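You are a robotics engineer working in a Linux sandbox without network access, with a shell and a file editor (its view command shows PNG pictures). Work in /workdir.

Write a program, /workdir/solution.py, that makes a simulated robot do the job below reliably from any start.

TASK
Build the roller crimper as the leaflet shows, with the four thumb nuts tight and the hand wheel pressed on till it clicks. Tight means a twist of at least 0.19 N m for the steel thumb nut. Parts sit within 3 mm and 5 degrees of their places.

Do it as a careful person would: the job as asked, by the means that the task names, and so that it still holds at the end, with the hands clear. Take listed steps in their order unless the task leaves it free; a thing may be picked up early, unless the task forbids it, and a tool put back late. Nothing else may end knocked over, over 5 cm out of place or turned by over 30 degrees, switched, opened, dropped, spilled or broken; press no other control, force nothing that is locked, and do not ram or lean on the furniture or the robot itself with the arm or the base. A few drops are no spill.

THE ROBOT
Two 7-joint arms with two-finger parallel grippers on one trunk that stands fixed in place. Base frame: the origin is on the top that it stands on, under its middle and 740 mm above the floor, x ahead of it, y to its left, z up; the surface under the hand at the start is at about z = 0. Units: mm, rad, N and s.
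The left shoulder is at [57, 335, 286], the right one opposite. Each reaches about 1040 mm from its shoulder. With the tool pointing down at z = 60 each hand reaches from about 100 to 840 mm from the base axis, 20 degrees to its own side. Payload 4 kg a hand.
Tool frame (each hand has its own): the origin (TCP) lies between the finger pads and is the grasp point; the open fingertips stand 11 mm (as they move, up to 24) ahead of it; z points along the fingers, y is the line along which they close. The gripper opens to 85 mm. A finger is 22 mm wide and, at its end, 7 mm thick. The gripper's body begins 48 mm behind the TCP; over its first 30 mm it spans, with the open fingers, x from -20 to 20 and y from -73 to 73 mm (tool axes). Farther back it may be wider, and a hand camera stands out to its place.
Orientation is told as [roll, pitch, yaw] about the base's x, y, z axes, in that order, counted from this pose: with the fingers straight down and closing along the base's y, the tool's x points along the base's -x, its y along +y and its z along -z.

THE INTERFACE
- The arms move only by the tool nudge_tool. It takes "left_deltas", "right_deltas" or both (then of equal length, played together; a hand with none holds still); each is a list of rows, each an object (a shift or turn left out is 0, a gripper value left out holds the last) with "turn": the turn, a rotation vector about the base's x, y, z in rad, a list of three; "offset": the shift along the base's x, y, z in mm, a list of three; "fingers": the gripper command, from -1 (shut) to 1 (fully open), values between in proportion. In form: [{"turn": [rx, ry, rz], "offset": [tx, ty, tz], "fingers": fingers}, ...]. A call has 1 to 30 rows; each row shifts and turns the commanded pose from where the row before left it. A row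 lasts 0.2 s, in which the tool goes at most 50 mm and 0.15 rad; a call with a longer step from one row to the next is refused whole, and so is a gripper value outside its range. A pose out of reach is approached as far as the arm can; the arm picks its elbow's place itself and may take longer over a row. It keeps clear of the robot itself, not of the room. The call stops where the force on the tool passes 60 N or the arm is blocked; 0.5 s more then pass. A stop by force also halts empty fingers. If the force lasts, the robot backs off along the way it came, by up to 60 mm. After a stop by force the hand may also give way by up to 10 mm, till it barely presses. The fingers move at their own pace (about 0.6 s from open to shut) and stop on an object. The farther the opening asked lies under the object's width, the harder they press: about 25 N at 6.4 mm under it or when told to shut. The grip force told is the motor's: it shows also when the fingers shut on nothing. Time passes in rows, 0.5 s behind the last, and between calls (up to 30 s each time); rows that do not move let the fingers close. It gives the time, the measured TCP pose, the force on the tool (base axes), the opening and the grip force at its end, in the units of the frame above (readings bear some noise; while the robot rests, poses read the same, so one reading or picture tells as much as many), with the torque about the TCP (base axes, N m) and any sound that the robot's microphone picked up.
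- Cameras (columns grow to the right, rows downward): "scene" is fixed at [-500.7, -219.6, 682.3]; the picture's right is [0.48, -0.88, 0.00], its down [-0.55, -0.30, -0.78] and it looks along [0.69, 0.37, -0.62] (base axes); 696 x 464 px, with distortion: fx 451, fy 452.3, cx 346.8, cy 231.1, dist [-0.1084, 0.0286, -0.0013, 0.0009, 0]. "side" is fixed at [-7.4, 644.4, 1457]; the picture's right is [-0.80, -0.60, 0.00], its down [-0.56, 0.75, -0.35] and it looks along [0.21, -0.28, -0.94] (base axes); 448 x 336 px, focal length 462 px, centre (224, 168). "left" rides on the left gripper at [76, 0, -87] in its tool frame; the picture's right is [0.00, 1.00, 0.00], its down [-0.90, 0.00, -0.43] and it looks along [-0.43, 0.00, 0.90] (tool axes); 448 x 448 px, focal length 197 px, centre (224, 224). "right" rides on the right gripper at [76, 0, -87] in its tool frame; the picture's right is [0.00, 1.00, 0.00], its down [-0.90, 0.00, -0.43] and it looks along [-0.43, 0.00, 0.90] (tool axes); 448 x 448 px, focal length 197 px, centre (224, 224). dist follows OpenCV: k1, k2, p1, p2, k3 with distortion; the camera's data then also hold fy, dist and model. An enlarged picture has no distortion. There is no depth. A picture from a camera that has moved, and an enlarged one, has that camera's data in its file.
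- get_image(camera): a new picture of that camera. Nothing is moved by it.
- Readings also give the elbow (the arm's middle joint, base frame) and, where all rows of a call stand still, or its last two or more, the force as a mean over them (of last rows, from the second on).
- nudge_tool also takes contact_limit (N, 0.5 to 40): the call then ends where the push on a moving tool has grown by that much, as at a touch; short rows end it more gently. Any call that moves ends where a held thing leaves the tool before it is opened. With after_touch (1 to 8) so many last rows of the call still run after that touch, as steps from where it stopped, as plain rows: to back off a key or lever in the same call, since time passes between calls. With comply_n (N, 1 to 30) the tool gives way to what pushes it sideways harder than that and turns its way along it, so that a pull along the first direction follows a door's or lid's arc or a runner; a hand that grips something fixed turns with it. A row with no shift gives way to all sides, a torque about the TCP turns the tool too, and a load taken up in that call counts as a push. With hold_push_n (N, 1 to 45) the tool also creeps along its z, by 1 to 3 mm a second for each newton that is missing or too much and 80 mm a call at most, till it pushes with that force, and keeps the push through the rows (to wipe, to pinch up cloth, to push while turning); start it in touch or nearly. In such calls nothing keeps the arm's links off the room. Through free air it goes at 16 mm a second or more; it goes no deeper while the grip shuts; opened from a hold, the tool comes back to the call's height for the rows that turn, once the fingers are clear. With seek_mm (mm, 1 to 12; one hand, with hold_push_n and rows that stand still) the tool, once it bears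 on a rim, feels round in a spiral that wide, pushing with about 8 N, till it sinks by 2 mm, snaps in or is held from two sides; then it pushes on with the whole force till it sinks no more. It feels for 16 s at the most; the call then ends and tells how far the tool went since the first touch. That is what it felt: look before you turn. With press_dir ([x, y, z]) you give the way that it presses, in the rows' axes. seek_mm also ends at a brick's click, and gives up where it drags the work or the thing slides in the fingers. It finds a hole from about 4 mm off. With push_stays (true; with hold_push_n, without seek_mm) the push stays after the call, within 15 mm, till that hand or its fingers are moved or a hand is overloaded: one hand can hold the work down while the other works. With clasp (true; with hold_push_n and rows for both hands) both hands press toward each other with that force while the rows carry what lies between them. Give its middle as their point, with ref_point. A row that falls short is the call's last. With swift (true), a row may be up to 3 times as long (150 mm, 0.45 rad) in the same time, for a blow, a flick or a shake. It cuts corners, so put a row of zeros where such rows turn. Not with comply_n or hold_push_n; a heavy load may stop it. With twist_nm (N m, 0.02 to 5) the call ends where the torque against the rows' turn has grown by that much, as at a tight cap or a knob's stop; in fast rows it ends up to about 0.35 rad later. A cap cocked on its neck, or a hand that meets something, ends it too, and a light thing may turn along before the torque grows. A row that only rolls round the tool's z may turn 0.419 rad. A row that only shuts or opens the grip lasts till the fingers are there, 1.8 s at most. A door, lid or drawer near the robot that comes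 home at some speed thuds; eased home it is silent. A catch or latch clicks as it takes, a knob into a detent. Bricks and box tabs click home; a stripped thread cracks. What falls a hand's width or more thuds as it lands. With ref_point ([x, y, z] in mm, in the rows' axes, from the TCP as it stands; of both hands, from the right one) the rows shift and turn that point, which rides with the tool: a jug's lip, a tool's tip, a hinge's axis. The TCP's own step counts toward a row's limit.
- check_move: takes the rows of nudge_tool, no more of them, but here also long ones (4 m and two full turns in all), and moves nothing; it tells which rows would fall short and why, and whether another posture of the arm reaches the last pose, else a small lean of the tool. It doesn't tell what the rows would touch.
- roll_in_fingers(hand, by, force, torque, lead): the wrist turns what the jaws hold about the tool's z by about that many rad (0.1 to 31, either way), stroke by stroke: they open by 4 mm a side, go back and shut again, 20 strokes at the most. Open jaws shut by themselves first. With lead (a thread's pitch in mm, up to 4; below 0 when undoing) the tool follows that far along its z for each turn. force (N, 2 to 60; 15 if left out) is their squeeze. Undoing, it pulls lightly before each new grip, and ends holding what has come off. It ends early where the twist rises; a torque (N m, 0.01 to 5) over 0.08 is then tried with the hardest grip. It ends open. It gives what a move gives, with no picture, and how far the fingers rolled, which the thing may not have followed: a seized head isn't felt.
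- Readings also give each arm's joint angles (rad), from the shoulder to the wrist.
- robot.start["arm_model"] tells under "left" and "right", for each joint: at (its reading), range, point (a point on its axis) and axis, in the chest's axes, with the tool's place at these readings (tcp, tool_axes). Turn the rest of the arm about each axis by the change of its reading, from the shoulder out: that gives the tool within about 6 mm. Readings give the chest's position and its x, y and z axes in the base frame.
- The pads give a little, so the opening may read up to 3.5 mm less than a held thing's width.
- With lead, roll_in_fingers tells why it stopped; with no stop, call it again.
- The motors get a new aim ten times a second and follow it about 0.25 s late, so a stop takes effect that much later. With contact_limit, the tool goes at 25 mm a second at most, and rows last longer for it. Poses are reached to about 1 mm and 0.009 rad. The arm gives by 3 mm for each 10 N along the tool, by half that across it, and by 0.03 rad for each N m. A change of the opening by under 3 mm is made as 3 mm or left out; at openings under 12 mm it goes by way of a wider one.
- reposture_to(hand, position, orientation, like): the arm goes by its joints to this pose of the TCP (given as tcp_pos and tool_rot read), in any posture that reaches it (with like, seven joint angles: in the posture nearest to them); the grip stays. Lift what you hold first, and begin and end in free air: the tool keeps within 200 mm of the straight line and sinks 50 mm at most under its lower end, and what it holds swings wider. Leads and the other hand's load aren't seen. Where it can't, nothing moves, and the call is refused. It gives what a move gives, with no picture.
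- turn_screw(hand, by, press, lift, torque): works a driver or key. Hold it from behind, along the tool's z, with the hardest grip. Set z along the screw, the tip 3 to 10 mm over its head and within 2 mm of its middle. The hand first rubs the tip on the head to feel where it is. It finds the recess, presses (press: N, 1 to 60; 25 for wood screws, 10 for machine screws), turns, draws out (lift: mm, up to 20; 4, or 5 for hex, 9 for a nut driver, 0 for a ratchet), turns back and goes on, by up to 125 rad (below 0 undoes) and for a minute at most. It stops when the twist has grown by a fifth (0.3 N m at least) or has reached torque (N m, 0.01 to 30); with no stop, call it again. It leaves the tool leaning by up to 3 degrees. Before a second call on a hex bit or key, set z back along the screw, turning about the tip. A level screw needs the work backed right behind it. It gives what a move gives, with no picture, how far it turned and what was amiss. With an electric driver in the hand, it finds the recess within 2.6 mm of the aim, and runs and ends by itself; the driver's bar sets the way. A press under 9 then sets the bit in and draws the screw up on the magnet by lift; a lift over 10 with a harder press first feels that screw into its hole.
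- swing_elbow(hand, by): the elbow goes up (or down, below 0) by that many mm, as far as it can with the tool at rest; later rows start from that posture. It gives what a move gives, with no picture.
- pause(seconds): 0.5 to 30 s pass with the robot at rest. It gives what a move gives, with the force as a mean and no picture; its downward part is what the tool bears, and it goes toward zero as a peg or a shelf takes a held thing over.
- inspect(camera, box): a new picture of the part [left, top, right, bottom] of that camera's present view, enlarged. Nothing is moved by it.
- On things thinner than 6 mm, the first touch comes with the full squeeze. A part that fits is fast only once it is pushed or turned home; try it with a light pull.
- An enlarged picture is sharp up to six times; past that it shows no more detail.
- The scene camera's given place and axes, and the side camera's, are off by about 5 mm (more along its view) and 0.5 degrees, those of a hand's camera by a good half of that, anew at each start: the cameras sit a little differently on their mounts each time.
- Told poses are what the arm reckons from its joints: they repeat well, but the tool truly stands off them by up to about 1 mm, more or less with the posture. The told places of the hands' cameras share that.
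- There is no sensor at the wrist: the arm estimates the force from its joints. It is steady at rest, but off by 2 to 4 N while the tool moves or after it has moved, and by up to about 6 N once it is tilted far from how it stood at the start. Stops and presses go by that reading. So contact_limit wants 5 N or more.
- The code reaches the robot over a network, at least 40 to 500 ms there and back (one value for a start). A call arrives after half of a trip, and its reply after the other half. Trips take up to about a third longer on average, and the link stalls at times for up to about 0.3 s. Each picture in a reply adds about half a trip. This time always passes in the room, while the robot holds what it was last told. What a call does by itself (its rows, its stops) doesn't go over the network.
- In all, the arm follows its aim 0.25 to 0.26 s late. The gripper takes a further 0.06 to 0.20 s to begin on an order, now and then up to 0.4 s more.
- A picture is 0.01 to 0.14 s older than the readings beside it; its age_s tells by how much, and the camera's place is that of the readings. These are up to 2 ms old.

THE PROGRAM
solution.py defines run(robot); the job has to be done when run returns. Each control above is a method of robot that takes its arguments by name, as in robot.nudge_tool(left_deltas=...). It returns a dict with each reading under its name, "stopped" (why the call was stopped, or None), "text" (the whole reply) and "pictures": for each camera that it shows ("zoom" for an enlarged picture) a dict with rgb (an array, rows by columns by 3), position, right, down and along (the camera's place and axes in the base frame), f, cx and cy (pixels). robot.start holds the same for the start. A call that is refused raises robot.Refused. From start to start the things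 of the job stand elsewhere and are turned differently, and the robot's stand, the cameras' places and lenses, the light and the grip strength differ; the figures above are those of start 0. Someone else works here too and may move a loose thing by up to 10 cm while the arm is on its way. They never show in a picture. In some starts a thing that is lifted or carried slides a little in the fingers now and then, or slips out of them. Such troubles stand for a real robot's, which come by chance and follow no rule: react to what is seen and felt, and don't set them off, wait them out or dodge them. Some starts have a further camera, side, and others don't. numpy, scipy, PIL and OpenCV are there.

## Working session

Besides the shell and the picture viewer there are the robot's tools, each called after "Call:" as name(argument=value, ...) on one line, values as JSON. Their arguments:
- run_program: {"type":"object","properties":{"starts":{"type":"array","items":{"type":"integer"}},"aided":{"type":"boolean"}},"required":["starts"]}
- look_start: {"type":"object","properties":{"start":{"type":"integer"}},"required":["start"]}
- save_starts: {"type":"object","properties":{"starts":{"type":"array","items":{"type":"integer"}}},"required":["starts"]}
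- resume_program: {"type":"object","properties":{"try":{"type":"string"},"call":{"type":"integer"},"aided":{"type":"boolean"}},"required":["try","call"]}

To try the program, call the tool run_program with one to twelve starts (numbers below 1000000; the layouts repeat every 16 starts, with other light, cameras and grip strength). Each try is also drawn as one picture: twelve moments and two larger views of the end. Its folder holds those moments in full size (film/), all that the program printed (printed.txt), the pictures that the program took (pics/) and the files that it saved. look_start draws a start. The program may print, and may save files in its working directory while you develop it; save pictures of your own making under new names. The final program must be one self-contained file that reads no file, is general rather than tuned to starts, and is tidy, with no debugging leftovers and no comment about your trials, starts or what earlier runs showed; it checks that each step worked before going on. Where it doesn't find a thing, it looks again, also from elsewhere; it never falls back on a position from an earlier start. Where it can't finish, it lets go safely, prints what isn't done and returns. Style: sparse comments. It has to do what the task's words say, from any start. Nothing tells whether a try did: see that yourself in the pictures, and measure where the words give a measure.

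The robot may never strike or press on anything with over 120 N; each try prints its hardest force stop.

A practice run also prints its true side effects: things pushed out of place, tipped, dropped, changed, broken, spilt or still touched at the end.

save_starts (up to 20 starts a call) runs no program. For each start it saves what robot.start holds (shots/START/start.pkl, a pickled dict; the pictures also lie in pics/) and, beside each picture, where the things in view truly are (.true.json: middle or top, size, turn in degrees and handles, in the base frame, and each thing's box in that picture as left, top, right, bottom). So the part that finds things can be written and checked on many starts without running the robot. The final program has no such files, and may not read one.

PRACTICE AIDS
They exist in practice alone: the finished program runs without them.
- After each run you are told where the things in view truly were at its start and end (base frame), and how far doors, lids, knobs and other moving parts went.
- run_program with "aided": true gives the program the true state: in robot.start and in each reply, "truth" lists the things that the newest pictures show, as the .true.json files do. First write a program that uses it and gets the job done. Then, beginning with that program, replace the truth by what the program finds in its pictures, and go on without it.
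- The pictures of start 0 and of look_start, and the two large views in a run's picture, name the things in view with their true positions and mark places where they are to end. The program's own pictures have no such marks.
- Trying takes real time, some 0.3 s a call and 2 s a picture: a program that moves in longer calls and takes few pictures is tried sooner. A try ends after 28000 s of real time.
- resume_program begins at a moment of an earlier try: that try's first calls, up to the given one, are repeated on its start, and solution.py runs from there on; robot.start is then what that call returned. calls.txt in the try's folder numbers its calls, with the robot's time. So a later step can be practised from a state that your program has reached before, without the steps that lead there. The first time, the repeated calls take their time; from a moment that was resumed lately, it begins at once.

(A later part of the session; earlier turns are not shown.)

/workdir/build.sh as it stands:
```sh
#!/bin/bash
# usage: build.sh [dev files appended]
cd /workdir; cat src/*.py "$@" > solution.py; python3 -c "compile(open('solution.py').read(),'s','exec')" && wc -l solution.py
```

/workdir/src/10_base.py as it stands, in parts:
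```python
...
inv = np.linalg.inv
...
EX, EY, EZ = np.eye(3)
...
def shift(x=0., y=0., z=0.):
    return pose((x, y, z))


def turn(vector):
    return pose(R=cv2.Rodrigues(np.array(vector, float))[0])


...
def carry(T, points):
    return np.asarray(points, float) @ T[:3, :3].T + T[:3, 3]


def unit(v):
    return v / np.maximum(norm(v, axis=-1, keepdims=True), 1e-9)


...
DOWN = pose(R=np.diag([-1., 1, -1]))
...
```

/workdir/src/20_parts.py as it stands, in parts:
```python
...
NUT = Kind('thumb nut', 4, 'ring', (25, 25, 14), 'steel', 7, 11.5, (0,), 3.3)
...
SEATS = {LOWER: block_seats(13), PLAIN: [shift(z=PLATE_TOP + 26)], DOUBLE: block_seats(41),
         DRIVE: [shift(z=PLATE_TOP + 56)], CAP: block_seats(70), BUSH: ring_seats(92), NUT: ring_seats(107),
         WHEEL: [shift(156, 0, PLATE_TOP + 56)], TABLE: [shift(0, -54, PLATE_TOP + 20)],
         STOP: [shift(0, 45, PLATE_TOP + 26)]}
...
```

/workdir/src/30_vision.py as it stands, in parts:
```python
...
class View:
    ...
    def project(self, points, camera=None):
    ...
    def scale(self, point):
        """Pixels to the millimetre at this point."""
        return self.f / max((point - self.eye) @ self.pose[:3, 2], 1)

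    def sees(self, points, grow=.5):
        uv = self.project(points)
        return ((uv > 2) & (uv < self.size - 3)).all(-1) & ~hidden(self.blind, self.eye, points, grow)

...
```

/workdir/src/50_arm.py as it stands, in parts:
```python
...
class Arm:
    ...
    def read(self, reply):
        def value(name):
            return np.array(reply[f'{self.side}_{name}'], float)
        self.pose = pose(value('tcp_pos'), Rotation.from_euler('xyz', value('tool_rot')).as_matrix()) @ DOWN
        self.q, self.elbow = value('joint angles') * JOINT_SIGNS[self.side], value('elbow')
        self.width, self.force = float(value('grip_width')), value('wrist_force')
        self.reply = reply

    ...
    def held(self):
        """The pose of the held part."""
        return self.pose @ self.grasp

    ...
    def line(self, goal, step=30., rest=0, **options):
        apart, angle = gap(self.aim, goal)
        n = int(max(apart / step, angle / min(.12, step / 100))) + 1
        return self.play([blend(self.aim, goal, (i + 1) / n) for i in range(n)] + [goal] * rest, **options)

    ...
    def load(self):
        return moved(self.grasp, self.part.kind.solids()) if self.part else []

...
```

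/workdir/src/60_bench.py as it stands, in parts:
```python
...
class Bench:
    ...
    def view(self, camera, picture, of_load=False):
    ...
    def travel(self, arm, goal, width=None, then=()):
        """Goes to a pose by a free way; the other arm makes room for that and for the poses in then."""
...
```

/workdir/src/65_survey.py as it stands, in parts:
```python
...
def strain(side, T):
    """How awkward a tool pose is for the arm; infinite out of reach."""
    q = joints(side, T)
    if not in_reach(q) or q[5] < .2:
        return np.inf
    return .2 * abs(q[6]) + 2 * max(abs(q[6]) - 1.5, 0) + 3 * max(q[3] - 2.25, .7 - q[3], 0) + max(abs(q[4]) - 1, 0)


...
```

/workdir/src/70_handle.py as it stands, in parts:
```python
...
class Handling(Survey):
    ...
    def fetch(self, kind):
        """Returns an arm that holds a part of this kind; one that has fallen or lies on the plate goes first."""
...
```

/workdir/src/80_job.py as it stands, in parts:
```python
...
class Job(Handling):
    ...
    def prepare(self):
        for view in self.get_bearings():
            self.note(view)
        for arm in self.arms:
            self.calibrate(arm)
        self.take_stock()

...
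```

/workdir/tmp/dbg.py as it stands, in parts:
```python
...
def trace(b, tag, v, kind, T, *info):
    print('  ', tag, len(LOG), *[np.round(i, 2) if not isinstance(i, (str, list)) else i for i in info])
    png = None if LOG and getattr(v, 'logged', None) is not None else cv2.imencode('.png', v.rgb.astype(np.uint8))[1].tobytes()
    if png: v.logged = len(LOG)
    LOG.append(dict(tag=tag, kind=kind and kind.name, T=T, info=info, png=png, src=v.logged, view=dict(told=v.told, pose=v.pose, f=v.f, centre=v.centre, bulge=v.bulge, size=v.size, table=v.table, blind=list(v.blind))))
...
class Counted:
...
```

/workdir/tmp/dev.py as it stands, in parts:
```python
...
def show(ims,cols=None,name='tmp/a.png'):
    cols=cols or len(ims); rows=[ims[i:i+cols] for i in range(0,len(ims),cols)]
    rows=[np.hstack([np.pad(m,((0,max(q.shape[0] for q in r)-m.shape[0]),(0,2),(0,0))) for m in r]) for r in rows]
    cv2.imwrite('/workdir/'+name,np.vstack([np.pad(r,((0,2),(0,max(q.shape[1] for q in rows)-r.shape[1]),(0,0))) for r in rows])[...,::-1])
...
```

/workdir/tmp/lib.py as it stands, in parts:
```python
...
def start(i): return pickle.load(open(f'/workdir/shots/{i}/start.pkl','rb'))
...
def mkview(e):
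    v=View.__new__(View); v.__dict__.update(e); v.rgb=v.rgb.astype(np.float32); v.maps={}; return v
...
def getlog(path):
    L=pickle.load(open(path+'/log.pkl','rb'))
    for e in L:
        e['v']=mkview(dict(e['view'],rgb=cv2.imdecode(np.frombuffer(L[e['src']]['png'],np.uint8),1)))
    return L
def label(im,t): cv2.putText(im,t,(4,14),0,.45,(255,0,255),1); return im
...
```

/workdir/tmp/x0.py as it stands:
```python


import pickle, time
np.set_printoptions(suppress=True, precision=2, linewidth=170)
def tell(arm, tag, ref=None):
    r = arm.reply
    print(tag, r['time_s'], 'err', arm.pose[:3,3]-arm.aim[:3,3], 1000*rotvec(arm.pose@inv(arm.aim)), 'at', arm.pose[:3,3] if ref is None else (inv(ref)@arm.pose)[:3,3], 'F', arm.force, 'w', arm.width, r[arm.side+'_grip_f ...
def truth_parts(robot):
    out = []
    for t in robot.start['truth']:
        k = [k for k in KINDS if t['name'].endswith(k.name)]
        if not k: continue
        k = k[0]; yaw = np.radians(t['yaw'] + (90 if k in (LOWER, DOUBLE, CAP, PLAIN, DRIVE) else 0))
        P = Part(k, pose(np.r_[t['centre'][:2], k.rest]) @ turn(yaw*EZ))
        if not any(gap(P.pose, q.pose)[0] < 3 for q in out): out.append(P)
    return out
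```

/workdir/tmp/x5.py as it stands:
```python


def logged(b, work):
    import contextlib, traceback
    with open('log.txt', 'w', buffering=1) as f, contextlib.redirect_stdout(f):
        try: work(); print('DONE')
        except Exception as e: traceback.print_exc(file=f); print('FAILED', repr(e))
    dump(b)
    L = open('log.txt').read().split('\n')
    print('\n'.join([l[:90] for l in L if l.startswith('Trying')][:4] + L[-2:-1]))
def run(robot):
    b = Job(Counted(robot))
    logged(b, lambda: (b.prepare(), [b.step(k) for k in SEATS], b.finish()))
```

View /workdir/tmp/a.png

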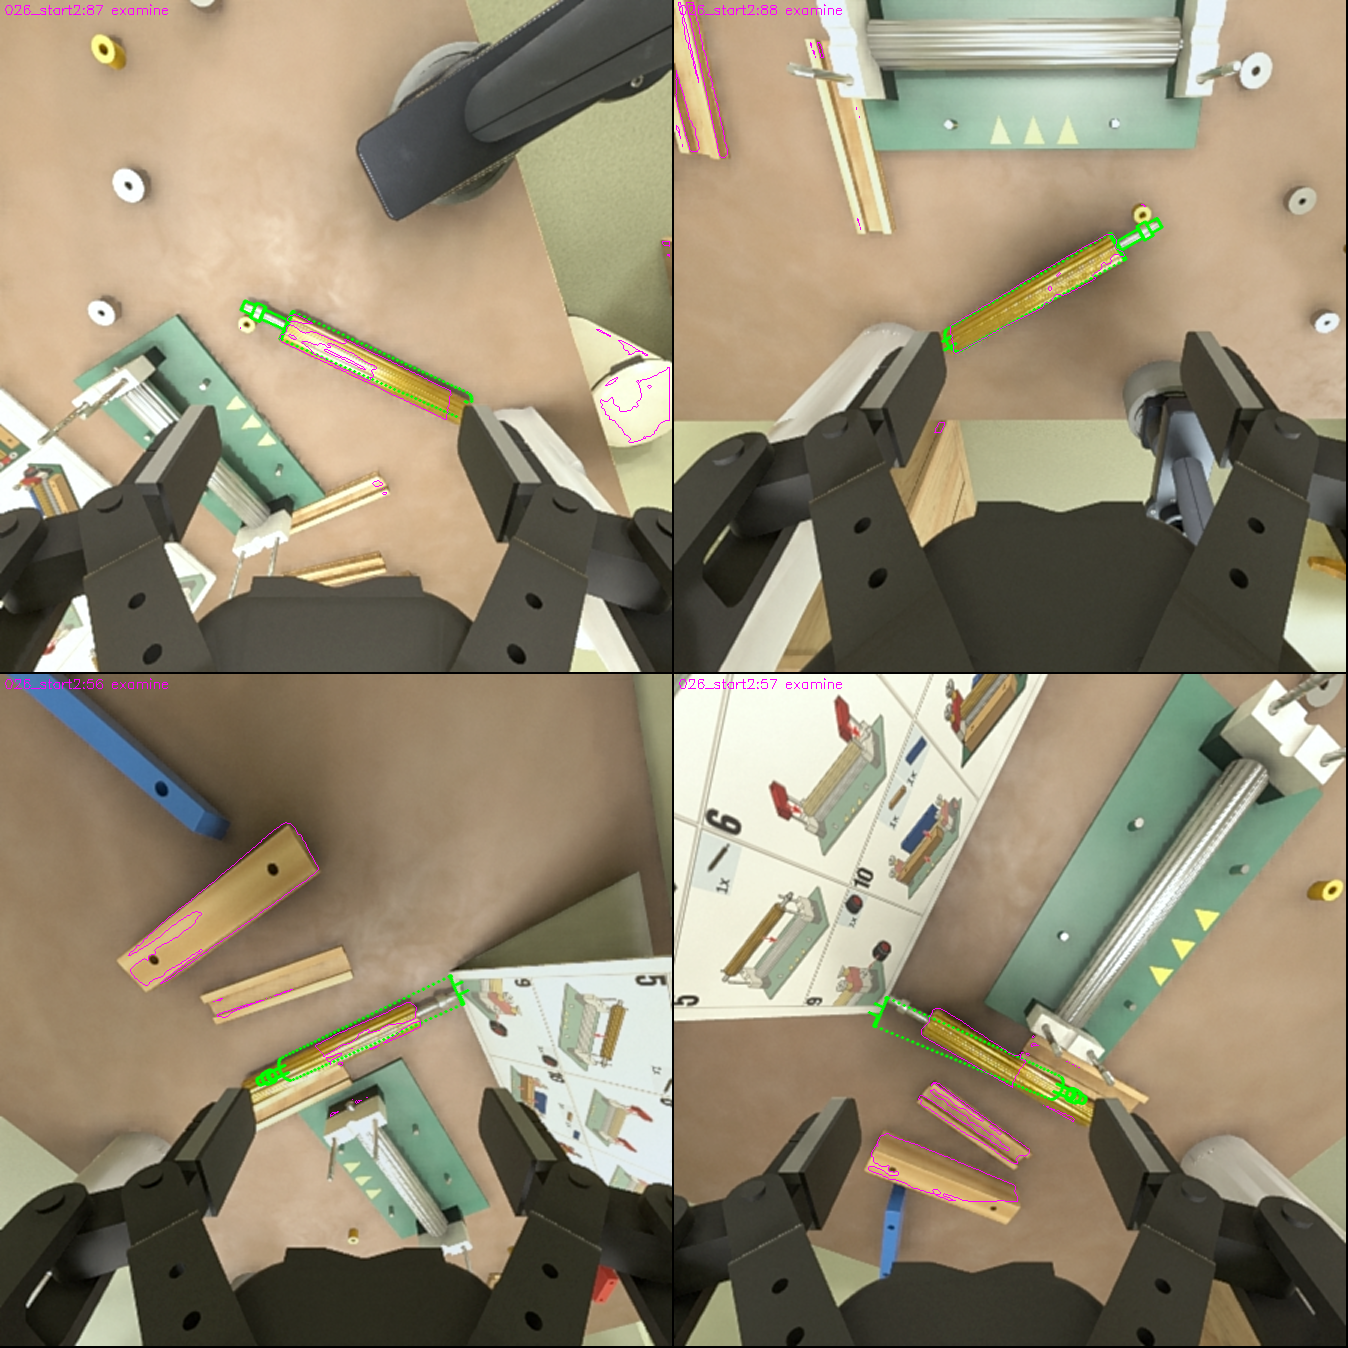

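```bash
cd /workdir; cat > tmp/c2.py <<'EOF'
exec(open('/workdir/tmp/lib.py').read())
import os
out=[]
for r in sorted(glob.glob('/workdir/runs/02[3-6]_*')):
    if not os.path.exists(r+'/log.pkl'): continue
    L=pickle.load(open(r+'/log.pkl','rb'))
    pl=[e for e in L if e['tag']=='plate']
    if not pl: continue
    P=pl[-1]['T']; last=max([i for i,e in enumerate(L) if e['kind']=='thumb nut'],default=None)
    if last is None: continue
    for i,e in enumerate(L):
        if i<=last: continue
        v=mkview(dict(e['view'],rgb=cv2.imdecode(np.frombuffer(L[e['src']]['png'],np.uint8),1)))
        for s in SEATS[NUT]:
            p=(P@s)[:3,3]
            if v.sees(p[None])[0]:
                d=unit(v.eye-p); out.append((abs(d[2])/v.scale(p)**2,r,i,v,P@s,d[2],v.scale(p)))
out.sort(key=lambda o:o[0]); ims=[]
for _,r,i,v,T,dz,sc in out[:40:5]:
    u=v.project(T[:3,3]); h=22*sc; k=330/(2*h)
    M=np.array([[k,0,165-k*u[0]],[0,k,165-k*u[1]]])
    im=cv2.warpAffine(v.rgb.astype(np.uint8),M,(330,330),flags=cv2.INTER_CUBIC)
    for z,rad in ((7,12.5),(-3,12.5),(-7,7)):
        for a in np.arange(0,6.3,.3):
            q=v.project(carry(T,(rad*np.cos(a),rad*np.sin(a),z))); q=M@np.r_[q,1]; cv2.circle(im,tuple(q.astype(int)),1,(0,255,0),-1)
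    ims.append(label(im,f'{r[-11:]}:{i} {dz:.2f} {sc:.1f}'))
show(ims,4)
EOF
python3 tmp/c2.py
```

```text
(no output)
```

View /workdir/tmp/a.png

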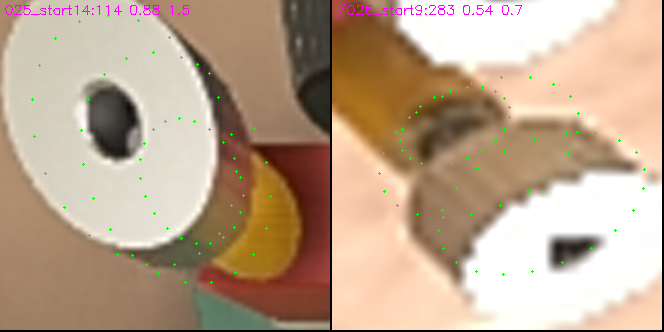

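```bash
cd /workdir; cat > tmp/x7.py <<'EOF'


def run(robot):
    b = Job(Counted(robot))
    def work():
        b.prepare()
        arm = b.fetch(NUT)
        arm.line(shift(z=150) @ arm.aim)
        other = b.other(arm)
        pic = robot.start['pictures']['scene']; eye = np.array(pic['position'])
        for tilt in (.7, 1.1):
            d = unit((eye - arm.aim[:3, 3]) * [1, 1, 0])
            best = None
            for p in ([330, 0, 300], [400, 100, 300], [400, -100, 300], [450, 0, 250]):
                for yaw in np.arange(0, 6.28, .2):
                    T = shift(*p) @ turn(tilt * np.cross(d, EZ)) @ turn(yaw * EZ) @ DOWN
                    c = strain(arm.side, T) + 3 * abs(T[:3, 1] @ d)
                    if c < np.inf and (best is None or c < best[0]): best = c, T
            print(tilt, best and best[0])
            if best:
                b.travel(arm, best[1])
                v = b.view('scene', b.robot.get_image(camera='scene')['pictures']['scene'])
                u = v.project(arm.held[:3, 3])
                z = b.view('scene', b.robot.inspect(camera='scene', box=[int(u[0]) - 40, int(u[1]) - 40, int(u[0]) + 40, int(u[1]) + 40])['pictures']['zoom'])
                trace(b, 'nut', z, NUT, arm.held)
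    logged(b, work)
EOF
./build.sh tmp/dbg.py tmp/x5.py tmp/x7.py
```

```text
2015 solution.py
```

Call:
run_program(starts=[2])

```text
start 2: the program ran to its end; ended at 136 s after 57 calls; force stops 0; side effects: crimp nut1 is still touched; picture: runs/027_start2/film.png
truly, at the start (base frame, mm): lower bearing block middle [180.0, -86.0, 13.0], turned -49.0 degrees; lower bearing block middle [494.0, -191.0, 13.0], turned -61.0 degrees; plain roller middle [296.0, 334.0, 23.0], turned -86.0 degrees; double bearing block middle [242.0, -327.0, 15.0], turned 70.0 degrees; double bearing block middle [486.0, -20.0, 15.0], turned -151.0 degrees; drive roller middle [380.0, 420.0, 23.0], turned -87.0 degrees; bearing cap middle [352.0, -284.0, 14.0], turned 62.0 degrees; bearing cap middle [543.0, -265.0, 14.0], turned -32.0 degrees; spring bush middle [437.0, -122.0, 8.0], turned -145.0 degrees; spring bush middle [230.0, 49.0, 8.0], turned 64.0 degrees; spring bush middle [484.0, -134.0, 8.0], turned -153.0 degrees; spring bush middle [196.0, -177.0, 8.0], turned 37.0 degrees; feed table middle [366.0, 491.0, 20.0], turned -1.0 degrees; depth stop middle [383.0, 648.0, 26.0], turned -70.0 degrees; steel thumb nut middle [111.0, -170.0, 7.0], turned 0.0 degrees; steel thumb nut middle [246.0, -103.0, 7.0], turned 30.0 degrees
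truly, at the end (base frame, mm): lower bearing block middle [180.0, -86.0, 13.0], turned -49.0 degrees; lower bearing block middle [494.0, -191.0, 13.0], turned -61.0 degrees; plain roller middle [296.0, 334.0, 23.0], turned -86.0 degrees; double bearing block middle [242.0, -327.0, 15.0], turned 70.0 degrees; double bearing block middle [486.0, -20.0, 15.0], turned -151.0 degrees; drive roller middle [380.0, 420.0, 23.0], turned -87.0 degrees; bearing cap middle [352.0, -284.0, 14.0], turned 62.0 degrees; bearing cap middle [543.0, -265.0, 14.0], turned -32.0 degrees; spring bush middle [437.0, -122.0, 8.0], turned -145.0 degrees; spring bush middle [230.0, 49.0, 8.0], turned 64.0 degrees; spring bush middle [484.0, -134.0, 8.0], turned -153.0 degrees; spring bush middle [196.0, -177.0, 8.0], turned 37.0 degrees; feed table middle [366.0, 491.0, 20.0], turned -1.0 degrees; depth stop middle [383.0, 648.0, 26.0], turned -70.0 degrees; steel thumb nut middle [111.0, -170.0, 7.0], turned 0.0 degrees; steel thumb nut middle [402.0, 84.0, 291.0], turned -165.0 degrees
DONE
```

```bash
cd /workdir; cat runs/027_start2/log.txt | tail -8; cat > tmp/c3.py <<'EOF'
exec(open('/workdir/tmp/lib.py').read())
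L=getlog('/workdir/runs/027_start2'); ims=[]
for e in L:
    if e['tag']=='nut':
        v=e['v']; ims.append(cv2.resize(v.rgb.astype(np.uint8),(660,660),interpolation=cv2.INTER_CUBIC)); print(v.size,v.scale(e['T'][:3,3])*660/v.size[0],unit(carry(inv(e['T']),v.eye)))
show(ims,2)
EOF
python3 tmp/c3.py
```

```text
plan thumb nut left [ 246. -103.    7.] 0.02 0.0 39.0 True [-0. -0. 82.]
   fitted 12 0.71 0.87 [-0.17 -1.19  0.  ]
   shut 123.2 err [-1.1  0.1 -0.8] [-2. -6. -1.] z 25.6 F [0.6 0.4 0.8] w 25.0  
0.7 0.2371212145759647
   nut 13
1.1 0.6844571914611954
   nut 14
DONE
[696 460] 2.937859162070977 [ 0.36 -0.93  0.01]
[696 460] 2.582256615452212 [-0.36  0.8  -0.49]
```

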